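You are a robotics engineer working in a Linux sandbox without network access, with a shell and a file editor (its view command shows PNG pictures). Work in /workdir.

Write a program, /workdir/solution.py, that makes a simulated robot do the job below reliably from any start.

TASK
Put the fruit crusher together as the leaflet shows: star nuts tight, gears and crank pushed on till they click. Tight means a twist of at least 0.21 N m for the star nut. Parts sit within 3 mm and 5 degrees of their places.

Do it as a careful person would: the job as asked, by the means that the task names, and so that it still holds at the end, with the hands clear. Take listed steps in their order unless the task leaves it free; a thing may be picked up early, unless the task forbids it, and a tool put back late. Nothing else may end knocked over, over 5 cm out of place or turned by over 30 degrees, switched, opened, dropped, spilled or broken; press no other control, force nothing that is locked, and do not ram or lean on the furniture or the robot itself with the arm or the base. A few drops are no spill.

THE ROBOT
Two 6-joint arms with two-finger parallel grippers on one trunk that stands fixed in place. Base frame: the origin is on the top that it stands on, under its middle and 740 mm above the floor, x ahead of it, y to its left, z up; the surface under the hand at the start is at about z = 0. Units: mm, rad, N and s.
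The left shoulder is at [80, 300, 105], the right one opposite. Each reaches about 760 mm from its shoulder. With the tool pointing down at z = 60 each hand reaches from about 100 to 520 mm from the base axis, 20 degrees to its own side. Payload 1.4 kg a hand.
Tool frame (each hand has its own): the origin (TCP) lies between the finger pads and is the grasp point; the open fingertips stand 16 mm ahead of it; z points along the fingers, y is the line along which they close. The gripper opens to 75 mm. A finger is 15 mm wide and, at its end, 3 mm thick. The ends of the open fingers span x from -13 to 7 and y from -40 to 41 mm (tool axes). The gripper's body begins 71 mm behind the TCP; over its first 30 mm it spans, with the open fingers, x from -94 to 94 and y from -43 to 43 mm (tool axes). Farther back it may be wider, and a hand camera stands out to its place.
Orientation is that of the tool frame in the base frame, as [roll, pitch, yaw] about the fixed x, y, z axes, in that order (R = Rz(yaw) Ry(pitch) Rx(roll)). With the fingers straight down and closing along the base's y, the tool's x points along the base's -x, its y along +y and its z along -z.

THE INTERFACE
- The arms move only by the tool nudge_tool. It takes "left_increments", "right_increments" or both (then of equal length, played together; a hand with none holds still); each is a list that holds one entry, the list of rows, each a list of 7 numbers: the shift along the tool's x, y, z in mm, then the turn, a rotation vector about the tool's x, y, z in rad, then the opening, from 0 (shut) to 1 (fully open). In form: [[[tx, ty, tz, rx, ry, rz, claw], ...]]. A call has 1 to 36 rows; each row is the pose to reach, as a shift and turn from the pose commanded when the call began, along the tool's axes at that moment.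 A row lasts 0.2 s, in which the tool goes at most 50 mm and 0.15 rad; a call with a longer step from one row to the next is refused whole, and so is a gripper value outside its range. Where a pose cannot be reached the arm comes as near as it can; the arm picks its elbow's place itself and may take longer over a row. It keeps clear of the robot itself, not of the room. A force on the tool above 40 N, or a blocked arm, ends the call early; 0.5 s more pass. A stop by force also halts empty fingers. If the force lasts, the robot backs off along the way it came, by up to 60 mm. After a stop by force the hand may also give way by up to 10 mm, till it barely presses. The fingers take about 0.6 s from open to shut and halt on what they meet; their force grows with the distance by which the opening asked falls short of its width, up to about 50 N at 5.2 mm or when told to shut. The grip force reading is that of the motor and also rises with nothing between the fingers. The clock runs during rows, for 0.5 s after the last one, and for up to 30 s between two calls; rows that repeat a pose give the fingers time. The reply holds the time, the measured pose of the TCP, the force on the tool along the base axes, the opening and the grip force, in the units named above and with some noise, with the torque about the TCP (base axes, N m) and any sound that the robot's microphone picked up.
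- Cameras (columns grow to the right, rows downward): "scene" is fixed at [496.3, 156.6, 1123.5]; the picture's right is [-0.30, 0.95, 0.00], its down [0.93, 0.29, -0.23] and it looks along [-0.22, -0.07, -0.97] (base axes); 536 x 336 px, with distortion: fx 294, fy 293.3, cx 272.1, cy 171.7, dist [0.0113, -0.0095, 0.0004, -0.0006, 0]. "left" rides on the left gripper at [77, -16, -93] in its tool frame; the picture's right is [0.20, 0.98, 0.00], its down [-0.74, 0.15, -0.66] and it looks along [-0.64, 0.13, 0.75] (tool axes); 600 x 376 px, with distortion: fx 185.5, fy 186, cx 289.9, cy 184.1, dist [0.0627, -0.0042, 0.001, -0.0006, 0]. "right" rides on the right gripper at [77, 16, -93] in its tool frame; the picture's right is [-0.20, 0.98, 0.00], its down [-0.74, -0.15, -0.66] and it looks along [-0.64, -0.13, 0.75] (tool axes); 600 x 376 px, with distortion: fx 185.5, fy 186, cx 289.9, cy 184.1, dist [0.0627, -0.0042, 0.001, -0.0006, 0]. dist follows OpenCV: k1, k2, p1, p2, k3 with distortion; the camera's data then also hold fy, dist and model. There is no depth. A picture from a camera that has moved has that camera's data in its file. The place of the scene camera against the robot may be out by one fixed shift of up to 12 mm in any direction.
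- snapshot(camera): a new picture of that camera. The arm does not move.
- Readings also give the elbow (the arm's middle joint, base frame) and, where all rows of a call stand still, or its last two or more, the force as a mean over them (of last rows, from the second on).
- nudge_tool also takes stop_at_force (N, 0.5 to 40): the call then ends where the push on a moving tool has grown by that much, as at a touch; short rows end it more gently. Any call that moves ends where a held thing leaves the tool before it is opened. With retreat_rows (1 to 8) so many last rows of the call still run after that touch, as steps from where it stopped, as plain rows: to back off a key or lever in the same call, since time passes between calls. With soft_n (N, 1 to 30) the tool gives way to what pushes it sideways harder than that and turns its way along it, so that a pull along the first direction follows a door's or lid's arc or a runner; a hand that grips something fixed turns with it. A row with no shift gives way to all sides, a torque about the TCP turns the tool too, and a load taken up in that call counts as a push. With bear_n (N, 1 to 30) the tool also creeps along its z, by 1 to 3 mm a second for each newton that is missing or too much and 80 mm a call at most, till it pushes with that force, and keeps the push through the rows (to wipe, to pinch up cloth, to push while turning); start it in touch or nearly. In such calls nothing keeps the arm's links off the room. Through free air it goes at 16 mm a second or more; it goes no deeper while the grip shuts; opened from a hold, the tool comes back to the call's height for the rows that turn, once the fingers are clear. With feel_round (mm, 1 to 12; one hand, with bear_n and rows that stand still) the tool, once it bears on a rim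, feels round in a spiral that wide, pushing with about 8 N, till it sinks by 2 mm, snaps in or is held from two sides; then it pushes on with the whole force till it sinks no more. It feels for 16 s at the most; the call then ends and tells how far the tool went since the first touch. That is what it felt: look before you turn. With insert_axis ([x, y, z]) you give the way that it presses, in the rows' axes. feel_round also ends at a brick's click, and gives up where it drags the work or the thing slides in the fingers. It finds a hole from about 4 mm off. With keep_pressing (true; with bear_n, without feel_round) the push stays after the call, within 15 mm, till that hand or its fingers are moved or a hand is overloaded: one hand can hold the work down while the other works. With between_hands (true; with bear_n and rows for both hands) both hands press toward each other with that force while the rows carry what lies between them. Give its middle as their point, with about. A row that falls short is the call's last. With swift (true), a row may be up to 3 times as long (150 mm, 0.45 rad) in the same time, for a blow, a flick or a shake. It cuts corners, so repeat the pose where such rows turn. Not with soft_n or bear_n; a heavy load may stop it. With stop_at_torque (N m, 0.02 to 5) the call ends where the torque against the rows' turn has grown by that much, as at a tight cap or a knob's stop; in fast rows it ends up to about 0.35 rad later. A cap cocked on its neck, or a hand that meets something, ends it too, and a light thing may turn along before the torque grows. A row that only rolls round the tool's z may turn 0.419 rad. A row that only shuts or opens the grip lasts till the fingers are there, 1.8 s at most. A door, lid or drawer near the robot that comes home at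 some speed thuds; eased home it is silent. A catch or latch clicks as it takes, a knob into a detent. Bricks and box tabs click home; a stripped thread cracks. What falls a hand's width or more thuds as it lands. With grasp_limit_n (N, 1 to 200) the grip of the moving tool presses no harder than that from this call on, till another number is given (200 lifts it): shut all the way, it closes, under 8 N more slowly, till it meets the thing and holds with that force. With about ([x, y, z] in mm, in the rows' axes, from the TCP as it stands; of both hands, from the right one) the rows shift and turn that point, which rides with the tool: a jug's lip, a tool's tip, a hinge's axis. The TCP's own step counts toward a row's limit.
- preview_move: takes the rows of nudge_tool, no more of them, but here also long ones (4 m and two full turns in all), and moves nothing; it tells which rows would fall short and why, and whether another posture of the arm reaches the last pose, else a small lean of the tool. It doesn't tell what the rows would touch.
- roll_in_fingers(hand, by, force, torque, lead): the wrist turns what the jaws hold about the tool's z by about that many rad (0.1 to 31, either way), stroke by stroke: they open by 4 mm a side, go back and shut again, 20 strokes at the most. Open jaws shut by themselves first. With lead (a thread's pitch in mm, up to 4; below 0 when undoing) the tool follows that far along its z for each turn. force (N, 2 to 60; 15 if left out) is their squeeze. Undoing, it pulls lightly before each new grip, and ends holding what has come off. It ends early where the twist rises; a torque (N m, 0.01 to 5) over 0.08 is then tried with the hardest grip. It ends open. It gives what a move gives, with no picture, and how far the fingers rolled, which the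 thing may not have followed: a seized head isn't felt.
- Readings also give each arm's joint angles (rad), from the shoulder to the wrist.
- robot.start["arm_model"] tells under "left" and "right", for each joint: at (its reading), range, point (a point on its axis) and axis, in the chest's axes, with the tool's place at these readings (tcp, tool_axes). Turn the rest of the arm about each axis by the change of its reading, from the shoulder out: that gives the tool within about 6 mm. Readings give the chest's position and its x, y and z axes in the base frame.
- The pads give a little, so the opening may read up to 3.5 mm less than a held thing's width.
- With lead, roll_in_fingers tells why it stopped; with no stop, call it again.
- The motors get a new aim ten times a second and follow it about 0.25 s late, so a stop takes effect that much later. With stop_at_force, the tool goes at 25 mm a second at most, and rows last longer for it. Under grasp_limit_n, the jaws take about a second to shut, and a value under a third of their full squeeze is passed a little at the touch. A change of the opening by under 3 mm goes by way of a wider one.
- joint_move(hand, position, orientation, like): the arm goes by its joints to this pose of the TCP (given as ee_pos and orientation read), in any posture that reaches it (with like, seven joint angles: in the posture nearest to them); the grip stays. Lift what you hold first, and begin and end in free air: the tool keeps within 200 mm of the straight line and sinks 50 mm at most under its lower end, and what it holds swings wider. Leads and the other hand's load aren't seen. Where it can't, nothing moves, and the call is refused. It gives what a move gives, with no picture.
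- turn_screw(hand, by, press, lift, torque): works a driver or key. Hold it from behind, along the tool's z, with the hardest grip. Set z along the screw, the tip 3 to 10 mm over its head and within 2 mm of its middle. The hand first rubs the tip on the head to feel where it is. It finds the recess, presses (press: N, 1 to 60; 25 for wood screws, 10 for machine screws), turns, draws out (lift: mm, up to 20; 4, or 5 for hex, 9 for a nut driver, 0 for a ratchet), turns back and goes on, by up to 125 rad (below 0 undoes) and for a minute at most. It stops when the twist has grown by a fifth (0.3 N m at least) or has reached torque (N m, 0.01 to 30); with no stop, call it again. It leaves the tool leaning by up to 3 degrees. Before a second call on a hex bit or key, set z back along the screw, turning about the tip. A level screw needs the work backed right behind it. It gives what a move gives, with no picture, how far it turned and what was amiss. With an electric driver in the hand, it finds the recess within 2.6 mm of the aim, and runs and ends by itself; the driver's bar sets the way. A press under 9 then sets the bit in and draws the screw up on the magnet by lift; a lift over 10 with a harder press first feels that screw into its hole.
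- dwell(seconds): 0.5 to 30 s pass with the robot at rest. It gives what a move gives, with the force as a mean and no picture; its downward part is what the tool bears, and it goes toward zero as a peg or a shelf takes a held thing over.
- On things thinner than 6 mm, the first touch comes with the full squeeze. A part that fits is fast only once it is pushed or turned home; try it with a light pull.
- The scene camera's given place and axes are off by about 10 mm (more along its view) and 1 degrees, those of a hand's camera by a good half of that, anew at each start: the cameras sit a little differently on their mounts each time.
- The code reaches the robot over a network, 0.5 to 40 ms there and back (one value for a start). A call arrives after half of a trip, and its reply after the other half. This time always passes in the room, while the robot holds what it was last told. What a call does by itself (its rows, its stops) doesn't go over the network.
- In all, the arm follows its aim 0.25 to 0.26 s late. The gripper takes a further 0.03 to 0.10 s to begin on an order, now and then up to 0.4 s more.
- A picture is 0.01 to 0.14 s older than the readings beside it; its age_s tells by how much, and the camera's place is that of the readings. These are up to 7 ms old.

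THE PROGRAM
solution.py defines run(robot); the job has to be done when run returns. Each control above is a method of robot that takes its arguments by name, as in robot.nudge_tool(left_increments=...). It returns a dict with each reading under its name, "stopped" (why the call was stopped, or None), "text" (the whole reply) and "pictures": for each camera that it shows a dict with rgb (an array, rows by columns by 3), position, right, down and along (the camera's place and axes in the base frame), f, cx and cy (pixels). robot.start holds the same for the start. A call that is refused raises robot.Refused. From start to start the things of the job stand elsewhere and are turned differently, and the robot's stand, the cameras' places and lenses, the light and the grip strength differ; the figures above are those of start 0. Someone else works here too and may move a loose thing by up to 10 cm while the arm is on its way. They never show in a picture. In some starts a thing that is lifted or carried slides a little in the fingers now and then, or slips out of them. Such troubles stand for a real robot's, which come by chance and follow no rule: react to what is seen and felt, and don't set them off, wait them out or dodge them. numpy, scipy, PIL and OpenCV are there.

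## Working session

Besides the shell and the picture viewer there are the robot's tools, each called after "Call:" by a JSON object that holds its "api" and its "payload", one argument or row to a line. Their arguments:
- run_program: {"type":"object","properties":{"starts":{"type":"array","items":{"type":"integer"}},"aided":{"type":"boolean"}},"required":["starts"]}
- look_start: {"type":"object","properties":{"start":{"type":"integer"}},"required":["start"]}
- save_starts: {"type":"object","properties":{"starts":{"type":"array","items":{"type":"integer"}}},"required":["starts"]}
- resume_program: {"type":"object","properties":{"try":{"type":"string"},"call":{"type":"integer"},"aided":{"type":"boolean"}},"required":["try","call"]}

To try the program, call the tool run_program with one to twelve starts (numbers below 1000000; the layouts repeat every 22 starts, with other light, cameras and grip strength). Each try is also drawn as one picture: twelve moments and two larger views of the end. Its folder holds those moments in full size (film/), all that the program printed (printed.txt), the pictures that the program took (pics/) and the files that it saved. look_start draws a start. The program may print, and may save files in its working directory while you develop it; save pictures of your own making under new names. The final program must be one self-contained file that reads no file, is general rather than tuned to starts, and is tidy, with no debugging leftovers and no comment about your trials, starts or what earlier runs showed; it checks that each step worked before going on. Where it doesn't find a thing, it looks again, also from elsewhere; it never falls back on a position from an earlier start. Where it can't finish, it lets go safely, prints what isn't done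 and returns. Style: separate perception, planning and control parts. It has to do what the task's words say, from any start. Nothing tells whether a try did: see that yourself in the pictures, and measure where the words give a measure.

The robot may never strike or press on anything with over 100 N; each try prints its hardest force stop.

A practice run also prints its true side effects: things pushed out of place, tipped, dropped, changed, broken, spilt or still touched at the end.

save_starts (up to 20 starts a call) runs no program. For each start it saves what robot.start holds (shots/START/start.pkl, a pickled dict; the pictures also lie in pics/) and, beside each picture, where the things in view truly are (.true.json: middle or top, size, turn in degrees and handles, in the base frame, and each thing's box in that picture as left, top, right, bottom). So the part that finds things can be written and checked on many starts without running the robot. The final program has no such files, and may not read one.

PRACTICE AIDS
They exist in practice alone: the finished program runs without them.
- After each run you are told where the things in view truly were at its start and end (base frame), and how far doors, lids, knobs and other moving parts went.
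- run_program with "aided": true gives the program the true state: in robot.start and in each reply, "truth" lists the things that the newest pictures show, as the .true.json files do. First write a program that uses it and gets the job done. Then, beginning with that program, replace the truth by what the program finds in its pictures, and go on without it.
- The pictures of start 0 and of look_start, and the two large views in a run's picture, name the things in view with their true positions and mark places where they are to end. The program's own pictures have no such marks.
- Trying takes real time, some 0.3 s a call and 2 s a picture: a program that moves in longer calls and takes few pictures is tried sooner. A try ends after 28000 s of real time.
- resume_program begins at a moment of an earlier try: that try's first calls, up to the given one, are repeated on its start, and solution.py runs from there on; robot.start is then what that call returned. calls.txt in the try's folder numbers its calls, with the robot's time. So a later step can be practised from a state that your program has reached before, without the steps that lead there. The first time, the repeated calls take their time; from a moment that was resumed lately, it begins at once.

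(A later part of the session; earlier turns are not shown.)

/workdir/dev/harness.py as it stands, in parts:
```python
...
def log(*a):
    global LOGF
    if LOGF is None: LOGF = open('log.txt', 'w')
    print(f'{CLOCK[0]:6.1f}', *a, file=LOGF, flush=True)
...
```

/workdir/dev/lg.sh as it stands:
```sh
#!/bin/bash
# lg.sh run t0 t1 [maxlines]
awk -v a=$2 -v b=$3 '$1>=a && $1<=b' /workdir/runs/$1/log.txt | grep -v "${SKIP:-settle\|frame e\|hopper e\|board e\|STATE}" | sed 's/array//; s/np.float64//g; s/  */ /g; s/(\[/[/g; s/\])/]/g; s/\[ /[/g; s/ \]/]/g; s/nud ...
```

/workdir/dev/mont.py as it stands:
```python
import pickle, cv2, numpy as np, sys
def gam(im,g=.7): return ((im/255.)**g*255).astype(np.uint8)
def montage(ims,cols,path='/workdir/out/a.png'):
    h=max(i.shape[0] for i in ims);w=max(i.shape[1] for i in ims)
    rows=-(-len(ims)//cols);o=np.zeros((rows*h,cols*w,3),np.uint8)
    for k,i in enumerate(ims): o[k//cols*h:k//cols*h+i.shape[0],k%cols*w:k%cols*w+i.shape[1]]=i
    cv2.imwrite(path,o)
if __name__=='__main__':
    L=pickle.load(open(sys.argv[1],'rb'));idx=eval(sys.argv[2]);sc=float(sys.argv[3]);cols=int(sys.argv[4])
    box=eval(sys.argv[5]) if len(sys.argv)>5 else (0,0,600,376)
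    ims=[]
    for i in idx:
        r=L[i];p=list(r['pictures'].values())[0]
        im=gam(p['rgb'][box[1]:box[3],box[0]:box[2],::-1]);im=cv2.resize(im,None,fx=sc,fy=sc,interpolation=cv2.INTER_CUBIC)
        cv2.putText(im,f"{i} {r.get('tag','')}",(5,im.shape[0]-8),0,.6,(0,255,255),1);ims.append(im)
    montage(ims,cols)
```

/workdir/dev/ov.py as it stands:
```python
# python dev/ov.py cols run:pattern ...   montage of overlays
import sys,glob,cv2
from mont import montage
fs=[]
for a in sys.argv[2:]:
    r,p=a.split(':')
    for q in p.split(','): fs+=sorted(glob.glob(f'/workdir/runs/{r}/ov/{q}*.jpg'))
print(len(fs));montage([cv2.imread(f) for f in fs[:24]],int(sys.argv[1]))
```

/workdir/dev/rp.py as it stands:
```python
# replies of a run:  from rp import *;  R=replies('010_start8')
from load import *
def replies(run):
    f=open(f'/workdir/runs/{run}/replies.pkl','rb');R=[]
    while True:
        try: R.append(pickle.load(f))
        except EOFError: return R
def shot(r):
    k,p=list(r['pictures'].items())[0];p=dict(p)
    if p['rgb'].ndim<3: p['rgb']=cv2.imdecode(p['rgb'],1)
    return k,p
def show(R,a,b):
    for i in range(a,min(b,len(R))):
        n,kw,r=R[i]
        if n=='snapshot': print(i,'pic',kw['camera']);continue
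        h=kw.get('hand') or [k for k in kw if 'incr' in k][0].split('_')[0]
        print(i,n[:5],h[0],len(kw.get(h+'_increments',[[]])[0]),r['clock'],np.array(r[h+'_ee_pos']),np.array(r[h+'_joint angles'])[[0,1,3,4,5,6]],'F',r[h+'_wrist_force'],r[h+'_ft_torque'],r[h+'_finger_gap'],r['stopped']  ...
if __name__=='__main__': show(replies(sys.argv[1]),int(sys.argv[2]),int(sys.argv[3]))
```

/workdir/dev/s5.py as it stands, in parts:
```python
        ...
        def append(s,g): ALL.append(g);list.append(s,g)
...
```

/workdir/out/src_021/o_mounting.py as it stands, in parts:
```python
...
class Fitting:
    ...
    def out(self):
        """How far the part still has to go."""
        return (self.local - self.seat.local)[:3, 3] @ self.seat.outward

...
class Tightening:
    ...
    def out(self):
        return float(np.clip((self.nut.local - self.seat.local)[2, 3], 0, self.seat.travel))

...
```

View /workdir/out/a.png

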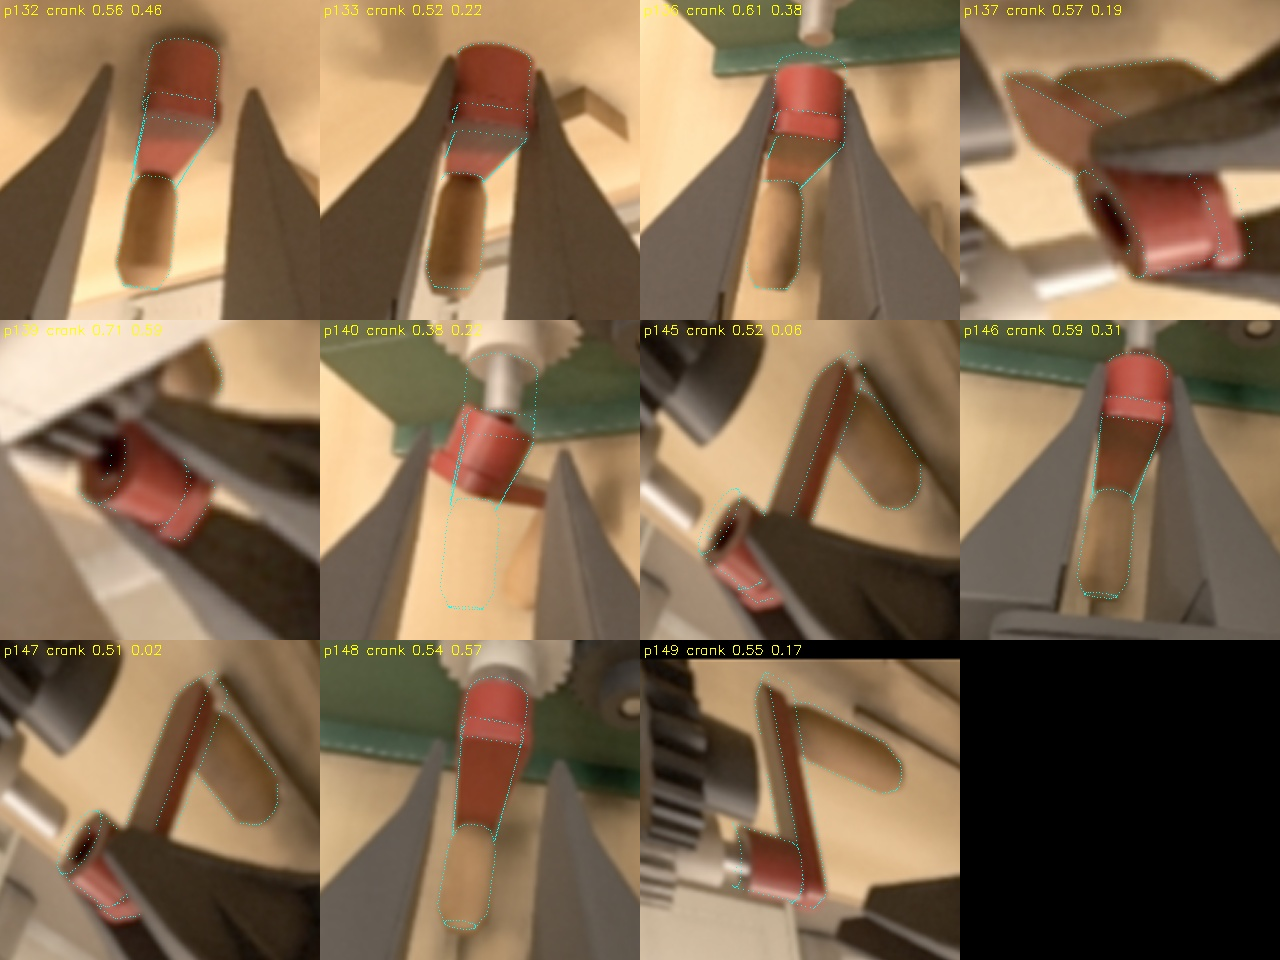

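```bash
cd /workdir/dev; grep -h "DONE\|SETBACK\|==" ../runs/021_start13/log.txt | cut -c1-170 | head -12; W=125 SKIP="settle\|hopper e\|board e\|STATE" ./lg.sh 021_start13 215 330 64
```

```text
 124.4 == pulp dish right lies [255.8 -38.5  29.8] grip [-0.1 -0.5 -0.9] [63.9  3.6 38.8] final [241.7 108.3  81.4] [-0.1  0.5 -0.9] 6.9 cpu54
 143.8 == pulp dish right held [256.7 -36.4  62.5] grip [-0.1 -0.5 -0.9] [64.4  8.  39.1] final [238.3 104.   75.7] [-0.1  0.5 -0.9] 6.1 cpu55
 171.8 DONE 0 pulp dish [-1.3 -1.6 -0.6 -0.3 -1.4  1.4] (array([ 2.,  0., 26.]), 91.0, 0) [([290.0, 110.0], 90.0)]
 171.8 == bearing left lies [434.9 -51.7  29. ] grip [ 0.   0.5 -0.9] [ 0.  -4.3 21. ] final [313.7 168.  102.5] [ 0.5 -0.  -0.9] 6.2 cpu62
 201.7 == bearing left held [432.9 -52.1  58. ] grip [ 0.   0.5 -0.8] [ 0.1 -4.2 22.7] final [313.7 168.1 104.3] [ 0.5 -0.  -0.8] 5.2 cpu63
 226.0 DONE 1 bearing [-0.3  0.1 -0.5 -0.4  0.8  0.7] (array([22., 56., 87.]), -90.0, 0) [([290.0, 110.0], 90.0)]
 226.0 == bearing left lies [372.3 -85.7  28.9] grip [ 0.   0.5 -0.9] [ 0.  -4.3 21. ] final [269.4 168.2 102.4] [ 0.5 -0.  -0.9] 7.0 cpu67
 252.8 == bearing left held [371.8 -86.1  60. ] grip [ 0.   0.5 -0.9] [ 0.2 -4.9 22.3] final [268.7 168.1 103.7] [ 0.5 -0.  -0.9] 4.7 cpu69
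 401.9 !! SETBACK the bearing does not go on advance:3005 > advance:2831 > run:2524 > mount:2514 Setback the bearing does not go on
 403.3 == bearing left held [277.1 166.1 151.5] grip [ 0.   0.5 -0.9] [ 0.5 -5.1 22.1] final [268.7 167.7 103.5] [ 0.5 -0.  -0.8] 5.2 cpu72
 557.1 !! SETBACK the bearing does not go on advance:3005 > advance:2831 > run:2524 > mount:2514 Setback the bearing does not go on
 558.6 == bearing left held [275.6 164.9 152.2] grip [ 0.   0.5 -0.9] [ 0.6 -4.6 22.1] final [269.4 167.1 103.5] [ 0.5 -0.  -0.9] 5.4 cpu74
 217.6 p33r frame e0.73 t0.69 sh0.35 len1485 d [-0.2 0.4 0.7] [-0. 0. 0.2] 
 217.6 p33r bearing e0.81 t0.84 sh0.44 len203 d [-1.4 -0.7 -0.1] [0.3 -1.3 -2.9] 
 217.6 align [-1.1 -0.2 44.2] [0. -0.8 -0.3] F [1.4 -1.3 1.] gap 16.5 ([20., 55., 130.], -91.0, 3)
 218.6 poise 39.3 [-0.3 0.3 38.9] [0.3 0.1 -0.1] F [-1.1 0.4 0.5] gap 16.5 ([20., 55., 130.], -91.0, 3)
 220.5 push 27.299999999999997 1 2 [-0.3 1. 27.] [0. 0.1 0.] F [2.9 -2.6 1.3] gap 16.5 ([20., 55., 130.], -91.0, 3)
 222.5 push -2.0 5 [0.4 0.3 0.7] [-0.2 -0. 0.2] F [0.9 0.3 7.2] gap 16.5 ([20., 55., 130.], -91.0, 3)
 223.4 bring_home [0.9 0.8 1.5] [-0.4 -0.1 0.3] F [0.4 -0.4 -0.6] gap 16.5 ([20., 55., 130.], -91.0, 3)
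 226.0 p34l frame e0.83 t0.73 sh0.40 len1895 d [-0. 0. 0.] [-0.2 0.1 -0.1] 
 226.0 p34l bearing e0.83 t0.73 sh0.51 len231 d [0.4 0.1 -0.6] [0.8 0.5 0.7] 
 226.0 DONE 1 bearing [-0.3 0.1 -0.5 -0.4 0.8 0.7] ([22., 56., 87.], -90.0, 0) [[290.0, 110.0], 90.0)]
 226.0 == bearing left lies [372.3 -85.7 28.9] grip [0. 0.5 -0.9] [0. -4.3 21.] final [269.4 168.2 102.4] [0.5 -0. -0.9] 7.0 
 242.5 p35l bearing e0.73 t0.73 sh1.00 len488 d [0.3 0.6 -1.7] [0.1 -0.1 0.] 
 245.6 p36l bearing e0.68 t0.72 sh1.00 len538 d [-0.3 -0.8 0.3] [-0.1 -0.3 -0.2] 
 252.8 p37l bearing e0.65 t0.67 sh0.65 len403 d [0.3 -0.1 -0.2] [1.3 -0.5 1.2] 
 252.8 took gap 16.5 inhand [-0.2 0.1 -1.4 -1.3 -0.2 0.9] ([76., -197., 48.], 150.0, 0)
 252.8 == bearing left held [371.8 -86.1 60.] grip [0. 0.5 -0.9] [0.2 -4.9 22.3] final [268.7 168.1 103.7] [0.5 -0. -0.9] 4.7
 259.1 p38l frame e0.83 t0.70 sh0.38 len1595 d [-0.5 0. 0.2] [-0.4 -0. -0.] 
 259.1 p38l bearing e0.61 t0.37 sh0.63 len396 d [0.5 0.3 0.] [0.2 0.9 1.] 
 260.6 p39l frame e0.82 t0.68 sh0.36 len1752 d [0.8 0.7 0.2] [-0.3 0. 0.2] 
 260.6 p39l bearing e0.59 t0.35 sh0.69 len401 d [0.2 0.1 -0.] [-0.1 0.2 0.7] 
 268.0 p40r frame e0.77 t0.80 sh0.33 len1474 d [-0.3 -0.1 -0.9] [-0. 0.1 0.2] 
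 268.0 p40r bearing e0.79 t0.81 sh0.43 len222 d [-1. -0.4 -0.3] [0.2 -0.8 0.6] 
 268.0 align [-1.5 -0.2 43.8] [-0.6 -0.3 1.3] F [1. -2.9 2.5] gap 16.5 ([-24., 56., 130.], -91.0, 2)
 269.9 poise 39.3 [0.6 -0. 39.1] [0.1 0.1 -0.1] F [-0.8 -0.9 0.6] gap 16.5 ([-24., 56., 130.], -91.0, 2)
 271.9 push 27.299999999999997 1 2 [-0.1 0.6 34.] [-0.6 -0.6 0.] F [-0.3 -0.2 6.2] gap 16.5 ([-24., 56., 130.], -91.0, 2)
 275.9 poise 39.3 [1. 1.4 40.7] [-0.2 -0.3 0.1] F [1.4 -3.2 2.5] gap 16.5 ([-24., 56., 130.], -91.0, 2)
 278.0 push 27.299999999999997 1 2 [4.2 -1. 35.6] [-0.5 -0.9 -0.1] F [0.9 0.2 8.2] gap 16.5 ([-24., 56., 130.], -91.0, 2)
 281.9 poise 39.3 [-1.1 3.2 36.6] [0.4 0.5 0.2] F [-1.7 1.6 -2.6] gap 16.5 ([-24., 56., 130.], -91.0, 2)
 283.6 push 27.299999999999997 1 2 [-0.5 1.9 36.4] [-0.7 -0.9 0.] F [0.3 -0.4 9.2] gap 16.5 ([-24., 56., 130.], -91.0, 2)
 287.3 poise 39.3 [-2. -0.1 38.1] [-0.4 -0.4 -0.2] F [1.3 -2.9 1.6] gap 16.5 ([-24., 56., 130.], -91.0, 2)
 289.2 push 27.299999999999997 1 2 [-0.8 -0.1 33.2] [-0.6 -0.5 -0.4] F [-3.3 -0.1 6.5] gap 16.5 ([-24., 56., 130.], -91.0, 2)
 293.1 poise 39.3 [-1.2 -1. 41.1] [-0.2 -0.2 -0.] F [1.9 -2. 0.6] gap 16.5 ([-24., 56., 130.], -91.0, 2)
 295.2 push 27.299999999999997 1 2 [-0.5 -0.1 32.8] [-0.5 -0.5 -0.] F [-3.7 -0.2 6.1] gap 16.5 ([-24., 56., 130.], -91.0, 2)
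 299.1 poise 39.3 [0.1 -0.8 36.] [0.2 0.2 -0.1] F [-1.4 2.8 -3.5] gap 16.5 ([-24., 56., 130.], -91.0, 2)
 300.8 push 27.299999999999997 1 2 [-0.5 0.3 32.7] [-0.1 -0.3 0.2] F [0.8 -1.1 5.9] gap 16.5 ([-24., 56., 130.], -91.0, 2)
 302.0 p41l frame e0.81 t0.66 sh0.36 len1785 d [0.1 -0.2 0.1] [-0.3 -0.1 0.1] 
 302.0 p41l bearing e0.65 t0.48 sh0.63 len380 d [1.3 0.2 -0.3] [-0.2 0.4 -0.2] 
 303.6 p42r frame e0.74 t0.80 sh0.36 len1542 d [0.8 -0.5 0.6] [-0.2 -0.1 -0.2] 
 303.6 p42r bearing e0.79 t0.84 sh0.47 len241 d [-0.6 -0.2 -0.3] [0.2 -0.8 0.5] 
 303.6 align [1.4 -1.4 40.5] [0.2 -0. 0.1] F [-1.9 1.6 -2.6] gap 16.5 ([-21., 54., 126.], -93.0, 2)
 307.4 poise 39.3 [2.2 -0.6 38.7] [0.1 -0. 0.] F [-0.7 2. -1.3] gap 16.5 ([-21., 54., 126.], -93.0, 2)
 309.4 push 27.299999999999997 1 2 [1. -1.4 35.5] [-0.9 -1.3 -0.6] F [1. -0.4 7.6] gap 16.5 ([-21., 54., 126.], -93.0, 2)
 313.1 poise 39.3 [0.6 1. 38.8] [0.2 0.2 -0.1] F [-2. 1.5 -4.2] gap 16.5 ([-21., 54., 126.], -93.0, 2)
 315.0 push 27.299999999999997 1 2 [-0.1 0.3 33.2] [-0.2 0.2 -0.1] F [-2. -2.1 9.1] gap 16.5 ([-21., 54., 126.], -93.0, 2)
 317.0 poise 39.3 [1.7 1.4 41.4] [-0.5 -0.5 0.1] F [1.6 -2.9 3.] gap 16.5 ([-21., 54., 126.], -93.0, 2)
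 319.4 push 27.299999999999997 1 2 [2.1 2.7 36.2] [-0.5 -0.9 -0.] F [-1.6 0.2 10.8] gap 16.5 ([-21., 54., 126.], -93.0, 2)
 323.0 poise 39.3 [-1.4 1.5 42.9] [-0.4 -0.1 0.1] F [2.4 -2.7 2.4] gap 16.5 ([-21., 54., 126.], -93.0, 2)
 325.4 push 27.299999999999997 1 2 [-0. -0. 32.9] [-0.9 -0.8 -0.1] F [-2.3 -0.8 7.2] gap 16.5 ([-21., 54., 126.], -93.0, 2)
 329.2 poise 39.3 [-2.5 1.1 38.4] [-0.1 -0.1 0.] F [1.6 -0.9 -2.1] gap 16.5 ([-21., 54., 126.], -93.0, 2)
```

```bash
cd /workdir/dev; cat replay.py; cat > st.py <<'E'
# per seat summary of a batch: python st.py 021 [starts]
import sys,glob,re,numpy as np
num=lambda s:[float(x) for x in re.findall(r'-?\d+\.?\d*(?:e-?\d+)?',s)]
for f in sorted(glob.glob(f'/workdir/runs/{sys.argv[1]}_start*/log.txt')):
    n=f.split('_start')[1].split('/')[0]
    if sys.argv[2:] and n not in sys.argv[2:]: continue
    t0=0;out=[];tr=al=hops=sb=0
    for l in open(f):
        w=l.split()
        if len(w)<2: continue
        if w[1]=='poise': tr+=1
        if w[1]=='align': al+=1
        if w[1]=='took': hops+=1
        if w[1]=='!!': sb+=1
        if w[1]=='DONE' or w[1:3]==['STATE','s'] or w[1]=='GAVE':
            out.append(f"{w[2] if w[1]!='GAVE' else 'X'}:{float(w[0])-t0:.0f}"+(f'h{hops}' if hops>1 else '')+(f't{tr}' if tr>1+(w[2]=='0') else '')+'!'*sb);t0=float(w[0]);tr=al=hops=sb=0
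    print(n,' '.join(out),f'= {t0:.0f}')
E
python st.py 021; for r in 1 4 5 8 10 13; do echo "-- $r"; grep -h " align\|== bearing.*held" ../runs/021_start$r/log.txt | grep -B1 "gap 16" | grep -v "^--" | sed 's/array//; s/  */ /g; s/F \[[^]]*\] gap [0-9.]*//; s/held \[[^]]*\]//; s/final.*//' | head -9 | cut -c1-110; done
```

```text
# replays a run's readings and pictures through the belief (frame only); yields (index, H, hand, picture, truth)
from rp import *
class Rb:
    def __init__(s,st): s.start=st;s.next=None
    def snapshot(s,camera): return s.next
def pictures(run,until=1e9,fingers=True):
    R=replies(run);st=R[0][2];rb=Rb(st);H=Handler(rb);W=H.world;tr={t['name']:t for t in st['truth']};F=tr['crusher frame']['centre']
    W.board.put(None,shift(*tr['crusher board']['centre'][:2],12),spread((2,2,.01),(.01,.01,.2)));W.frame.put(None,shift(F[0],F[1],12),spread((.3,.3,.05),(.03,.03,.1)));done=set()
    for i,(n,kw,r) in enumerate(R[1:],1):
        if i>until: return
        if n!='snapshot':
            for h,a in H.arms.items():
                d=motor_angles(r,h)-h.motors;a.direction=np.where(np.abs(d)>.002,np.sign(d),a.direction)
            H.read(r);continue
        k,p=shot(r)
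        if k=='scene': continue
        rb.next={'pictures':{k:p}};hand=W.hands[k=='right'];pic=H.eyes.picture(hand)
        if k not in done: done.add(k);H.eyes.find_own_fingers(hand,pic);continue
        s=H.eyes.sight(pic,W.frame)
        if s.score>GOOD_FIT and s.length>40: H.eyes.accept(pic,W.frame,FRAME.shape,s)
        yield i,H,hand,pic,r.get('truth')
def draw(pic,items,sc=1.):
    im=cv2.resize(gam(pic.image.clip(0,255)[:,:,::-1],.7),None,fx=sc,fy=sc,interpolation=cv2.INTER_CUBIC)
    for shape,placed,text in items:
        c=Contour(pic,shape,inverse(pic.pose)@placed,pic.covers,600)
        for p in (c.pixels+.5)*sc: cv2.circle(im,(int(p[0]),int(p[1])),0,(255,255,0),-1)
        if text and len(c.pixels): cv2.putText(im,text,tuple(((c.pixels.min(0)-[0,3])*sc).astype(int).tolist()),0,.4,(0,255,255),1)
    return im
1 s:161 0:42 1:44 2:38 3:58 4:48 5:48t2 6:41 7:41 8:184 9:226h2t2 10:166t9 11:133h2t7 12:222t11! = 1450
10 s:151 0:34 1:49 2:48 3:42 X:74!!!! = 399
13 s:124 0:47 1:54 X:631t96!!!! = 857
4 s:123 0:49 1:105t12 2:44 3:43 4:78h2 5:41 6:62t5 7:57! 8:177 9:299h3! 10:80t3 11:91t5 X:168h8 = 1418
5 s:137 0:51 1:48 2:301t41! 3:51 4:146t16 5:60 X:324!!!! = 1117
8 s:125 0:49 1:166h2t15 2:44 3:193h2t22 4:45 5:37 6:47t2 7:50 8:178 9:206h2 10:45 11:324t27! 12:118t7 = 1626
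-- 1
 220.9 == bearing right  grip [ 0. -0.3 -1. ] [ 0.1 6. 21.6] 
 234.5 align [-1.5 0.3 42.8] [-0.6 0. 0.1]  (([ 20., 57., 129.]), 90.0, 0)
 264.1 == bearing right  grip [ 0. -0.1 -1. ] [ 0.2 7.3 22.1] 
 275.0 align [-1.3 0.7 42.2] [-0.2 0.6 0.6]  (([-24., 57., 128.]), -90.0, 1)
 308.6 == bearing left  grip [-0. -0.4 -0.9] [ 0. -6.2 29.6] 
 327.1 align [ 0.9 0.3 42.1] [ 0.7 -2.7 -0.2]  (([ 21., -57., 129.]), 90.0, 1)
 365.6 == bearing right  grip [ 0. -0.7 -0.7] [ 0.1 2.9 19.9] 
 377.9 align [-2.6 2. 41.3] [0.4 1. 1.1]  (([-24., -54., 127.]), -89.0, 1)
-- 4
 190.2 == bearing right  grip [-0. -0.4 -0.9] [ 0.2 8.6 21.4] 
 201.6 align [-3.4 1.6 43.3] [0.1 1.1 2.2]  (([ 18., 58., 130.]), 90.0, 1)
 238.9 align [ 0.5 0.2 39.2] [-0.4 0.3 -1.6]  (([ 22., 57., 125.]), 88.0, 0)
 298.8 == bearing right  grip [ 0. -0.3 -1. ] [ 0.2 7.5 22.5] 
 310.8 align [-3.3 0.3 40.9] [-0.5 0.1 0.4]  (([-25., 57., 127.]), -90.0, 1)
 340.8 == bearing right  grip [ 0. -0.2 -1. ] [ 0.1 6.1 21.3] 
 354.6 align [-3.2 -0.3 42.7] [ 0. 1.9 -1.8]  (([ 19., -56., 129.]), -91.0, 2)
 419.1 == bearing right  grip [ 0. -0.2 -1. ] [ 0. 7.3 21.2] 
 431.0 align [-3.4 -0.7 43.4] [-0.2 1. 0.9]  (([-26., -56., 130.]), -90.0, 1)
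-- 5
 210.8 == bearing right  grip [-0. -0.5 -0.8] [ 0.4 5.9 19.1] 
 222.4 align [-1.5 -0.4 42.3] [-0.6 -3.5 -0.7]  (([ 20., 57., 128.]), -90.0, 3)
 256.0 == bearing right  grip [-0. -0.7 -0.7] [ 0.3 3.2 21.1] 
 270.4 align [-3.6 -1. 39.2] [-0.4 1.6 -4.5]  (([-25., 56., 125.]), -90.0, 3)
 302.9 align [-0.7 -1.1 40.7] [ 0.7 0.9 -2.6]  (([-21., 56., 126.]), -85.0, 1)
 348.7 align [ 0.4 0.4 42.6] [-0. -0.6 0.6]  (([-21., 58., 128.]), -83.0, 0)
 409.8 == bearing right  grip [ 0.1 -0.7 -0.7] [ 1.4 0.8 20.8] 
 423.0 align [-0.4 0.1 40. ] [0.4 1.6 2.1]  (([-21., 57., 126.]), -83.0, 1)
 459.4 align [ 1.5 -0.1 42.1] [ 0.4 -0.6 2. ]  (([-20., 57., 128.]), -85.0, 1)
-- 8
 229.1 == bearing right  grip [-0. 0.6 -0.8] [ 0.2 -6.6 19.8] 
 243.3 align [-0.5 -1.2 40.4] [-1.4 -3.8 -3.1]  (([ 20., 56., 127.]), 90.0, 4)
 283.5 align [-0.2 -0.2 43.1] [1.1 0.5 1.6]  (([ 22., 56., 129.]), 93.0, 1)
 329.1 align [ 2.3 -0.9 42.9] [-0.9 -1.9 2.3]  (([ 24., 56., 129.]), 92.0, 1)
 361.6 == bearing right  grip [-0. 0.4 -0.9] [-0.1 5. 28.5] 
 372.6 align [-1.1 -1.6 41. ] [-1.8 -0.5 1.2]  (([-23., 55., 127.]), -89.0, 1)
 434.5 == bearing right  grip [-0. -0.3 -1. ] [ 0.3 6.4 22.4] 
 446.9 align [-1.8 -0.1 44. ] [-0.3 -1.5 -1.8]  (([ 20., -55., 130.]), -89.0, 2)
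 489.2 align [-2.2 4.5 45.7] [ 1.9 -3.1 -3.7]  (([ 19., -51., 132.]), -89.0, 5)
-- 10
 210.7 == bearing right  grip [-0. -0.4 -0.9] [ 0. 6.2 21.9] 
 222.8 align [-0.8 -0.6 42. ] [-0.3 0.8 -1.1]  (([ 22., 56., 128.]), -90.0, 0)
 255.8 == bearing right  grip [-0. -0.3 -1. ] [ 0. 4.9 21.4] 
 268.4 align [-1.5 0.4 41.7] [-0.4 -0.1 -1.6]  (([-24., 57., 128.]), 91.0, 0)
 300.2 == bearing right  grip [ 0. -0.5 -0.8] [ 0.1 6.1 19.8] 
 313.1 align [-2.4 1.1 41.8] [-0.2 -0.6 -0.9]  (([ 19., -54., 128.]), 90.0, 2)
-- 13
 201.7 == bearing left  grip [ 0. 0.5 -0.8] [ 0.1 -4.2 22.7] 
 217.6 align [-1.1 -0.2 44.2] [ 0. -0.8 -0.3]  (([ 20., 55., 130.]), -91.0, 3)
 252.8 == bearing left  grip [ 0. 0.5 -0.9] [ 0.2 -4.9 22.3] 
 268.0 align [-1.5 -0.2 43.8] [-0.6 -0.3 1.3]  (([-24., 56., 130.]), -91.0, 2)
 303.6 align [ 1.4 -1.4 40.5] [ 0.2 -0. 0.1]  (([-21., 54., 126.]), -93.0, 2)
 346.3 align [-0.2 1.5 38.4] [1. 0.6 1.1]  (([-22., 56., 125.]), -93.0, 1)
 403.3 == bearing left  grip [ 0. 0.5 -0.9] [ 0.5 -5.1 22.1] 
 418.4 align [-0.8 -0.2 43.7] [-0.3 -1. -0.1]  (([-22., 55., 129.]), -95.0, 3)
 454.6 align [-0.6 -0.7 40.2] [-0. 0.1 0.4]  (([-22., 54., 126.]), -95.0, 1)
```

```bash
cd /workdir/dev; grep -h "roller" ../runs/021_start5/log.txt | sed 's/array//; s/  */ /g' | cut -c1-150 | head -40; python ov.py 4 021_start5:$(cd ../runs/021_start5/ov; ls | grep roller | head -12 | sed 's/.jpg//' | paste -sd,) && echo ok
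```

```text
 91.4 adopt black roller [308.9 180. 30.7] [0. 1. 0.] 0.39 7 (([ 9., 189., 20.]), 0.0, 90)
 91.4 adopt white roller [223. 169.9 31.3] [-0. 1. 0.] 0.37 6 (([-76., 199., 20.]), 0.0, 90)
 137.0 SURVEY ODD white roller True [222.5 170. 31.4] [-0. 1. 0.] (([ -1.6, -37.4, -0.6]), 179, 90)
 137.0 SURVEY ODD black roller True [308.1 181. 31.1] [-0. 1. 0.] (([ -1. , -16.5, -0.9]), 179, 90)
 733.3 == white roller left lies [223. 169.6 31.3] grip [ 0. -1. 0.] [0. 9. 5.] final [319.8 14.1 102.8] [ 0.3 0. -0.9] 5.3 cpu114
 745.6 p73l roller e0.53 t0.46 sh0.90 len625 d [-1.1 -2.8 1.1] [-0.3 0.1 -0.3] 
 748.0 p74l roller e0.52 t0.31 sh0.90 len698 d [-0. -0.3 0.3] [ 0.1 -0. 0.3] 
 755.2 p75l roller e0.38 t0.33 sh0.79 len674 d [-0.3 4.6 -0.2] [-2.5 0.1 1.1] 
 755.2 == white roller left held [220.9 173.2 61.1] grip [ 0. -1. -0.] [ 0.2 8.2 10.4] final [319.7 19.4 102. ] [ 0.3 -0. -0.9] 4.1 cpu117
 767.1 p76l roller e0.46 t-0.04 sh0.79 len674 d [ 0.1 -0.3 -0.3] [-0.3 -0. -0.1] UNSEEN
 769.7 p77l roller e0.44 t0.01 sh0.80 len680 d [ 0.5 -0.5 -0.6] [-0.1 1.7 0.3] UNSEEN
 774.7 p78r roller e0.43 t0.06 sh0.65 len486 d [-3.1 0.6 1.6] [-1.2 -0.9 0.4] UNSEEN
 789.0 p79l roller e0.43 t0.49 sh0.54 len384 d [ 2.9 -1.6 -0.9] [-0.8 -0.3 -0.3] 
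 793.2 p80r roller e0.51 t0.58 sh0.48 len268 d [-1.6 0.7 0.6] [ 0.1 -0. 0.1] 
 793.2 DONE 5 white roller [-1.6 -0.2 -0.8 0.3 0.1 -0. ] (([ 22., -17., 83.]), 1.0, 90) [([291.0, 10.0], 90.0)]
 793.2 == black roller left lies [308.2 180.8 31. ] grip [ 0. -1. 0.] [0. 6. 5.] final [275.9 13.6 108.4] [ 0.5 0. -0.9] 8.4 cpu125
 805.7 p81l roller e0.50 t0.57 sh0.93 len590 d [-0.5 -1.1 0. ] [-0.1 -0. -0.4] 
 807.2 p82l roller e0.59 t0.50 sh0.93 len658 d [ 0.2 -0.5 0.9] [-0.1 -0.1 0. ] 
 813.5 p83l roller e0.45 t0.59 sh0.82 len646 d [-0.1 2.5 0.3] [-1.9 0.2 0.1] 
 813.5 == black roller left held [309.8 182.4 62.8] grip [ 0. -1. -0.] [0. 6. 7.1] final [276.1 15.8 108.3] [ 0.5 -0. -0.9] 7.5 cpu127
 824.5 p84l roller e0.40 t0.48 sh0.85 len695 d [ 0.1 -0.2 -0.1] [-0.1 -0.2 0.1] 
 827.0 p85l roller e0.38 t0.47 sh0.85 len720 d [ 0.5 -0.2 0.1] [0.1 1.8 0.7] 
 832.1 p86r roller e0.47 t0.43 sh0.86 len466 d [-0.8 3.6 -1.6] [-3.9 5.1 -3.2] WIDE from 0.34 
 844.9 p87l roller e0.47 t0.38 sh0.69 len451 d [-2.4 -0.4 9. ] [-1.2 0.8 -0.4] 
 848.1 p88r roller e0.41 t0.31 sh0.72 len366 d [1.9 0.2 1.5] [-0.3 -0.7 0. ] 
 848.1 !! SETBACK the black roller does not sit right advance:3005 > advance:2826 > verify:2696 Setback the black roller does not sit right
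 854.4 == black roller left lies [277.9 19. 102.8] grip [ 0. -1. -0.3] [ 0. 10.1 7.8] final [273.8 16.6 111.9] [ 0.5 -0.3 -0.8] 10.1 cpu139
 864.2 p89l roller e0.33 t0.36 sh0.65 len419 d [-1.2 0.1 -1.1] [0.1 0.4 0. ] UNSEEN
 867.0 p90l roller e0.13 t0.13 sh0.66 len475 d [-0.6 0.2 -0.7] [0.1 0.4 0.1] UNSEEN
 867.0 !! SETBACK the black roller is not where it was advance:3005 > advance:2829 > take:3001 > take:2384 > reach:2375 > watch:2355 Missing the black
 883.2 view [154.1 185.6 213.6] [ 0.7 -0.1 -0.7] cpu145 ['black roller'] []
 890.5 view [297.9 246.6 249. ] [-0.1 0.1 -1. ] cpu147 ['black roller'] []
 894.4 view [311.6 430.6 214.7] [ 0. 0.5 -0.9] cpu148 ['black roller'] []
 904.1 view [351.4 -76.8 222.4] [-0.3 -0.4 -0.9] cpu149 ['black roller'] []
 907.6 view [ 257.7 -191. 214.9] [ 0.3 -0.3 -0.9] cpu150 ['black roller'] []
 914.8 view [ 265.8 -168.7 244.5] [ 0.8 0.3 -0.6] cpu151 ['black roller'] []
 918.3 view [ 370.6 -326.5 258.9] [ 0.6 0.4 -0.7] cpu152 ['black roller'] []
 923.1 view [489.6 0.9 188.8] [-0.2 0.9 -0.3] cpu153 ['black roller'] []
 930.6 view [130.9 51.2 199.6] [ 0.6 0.7 -0.5] cpu154 ['black roller'] []
 937.7 view [ 57.5 -161.9 182.2] [ 0.7 0.2 -0.7] cpu156 ['black roller'] []
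12
ok
```

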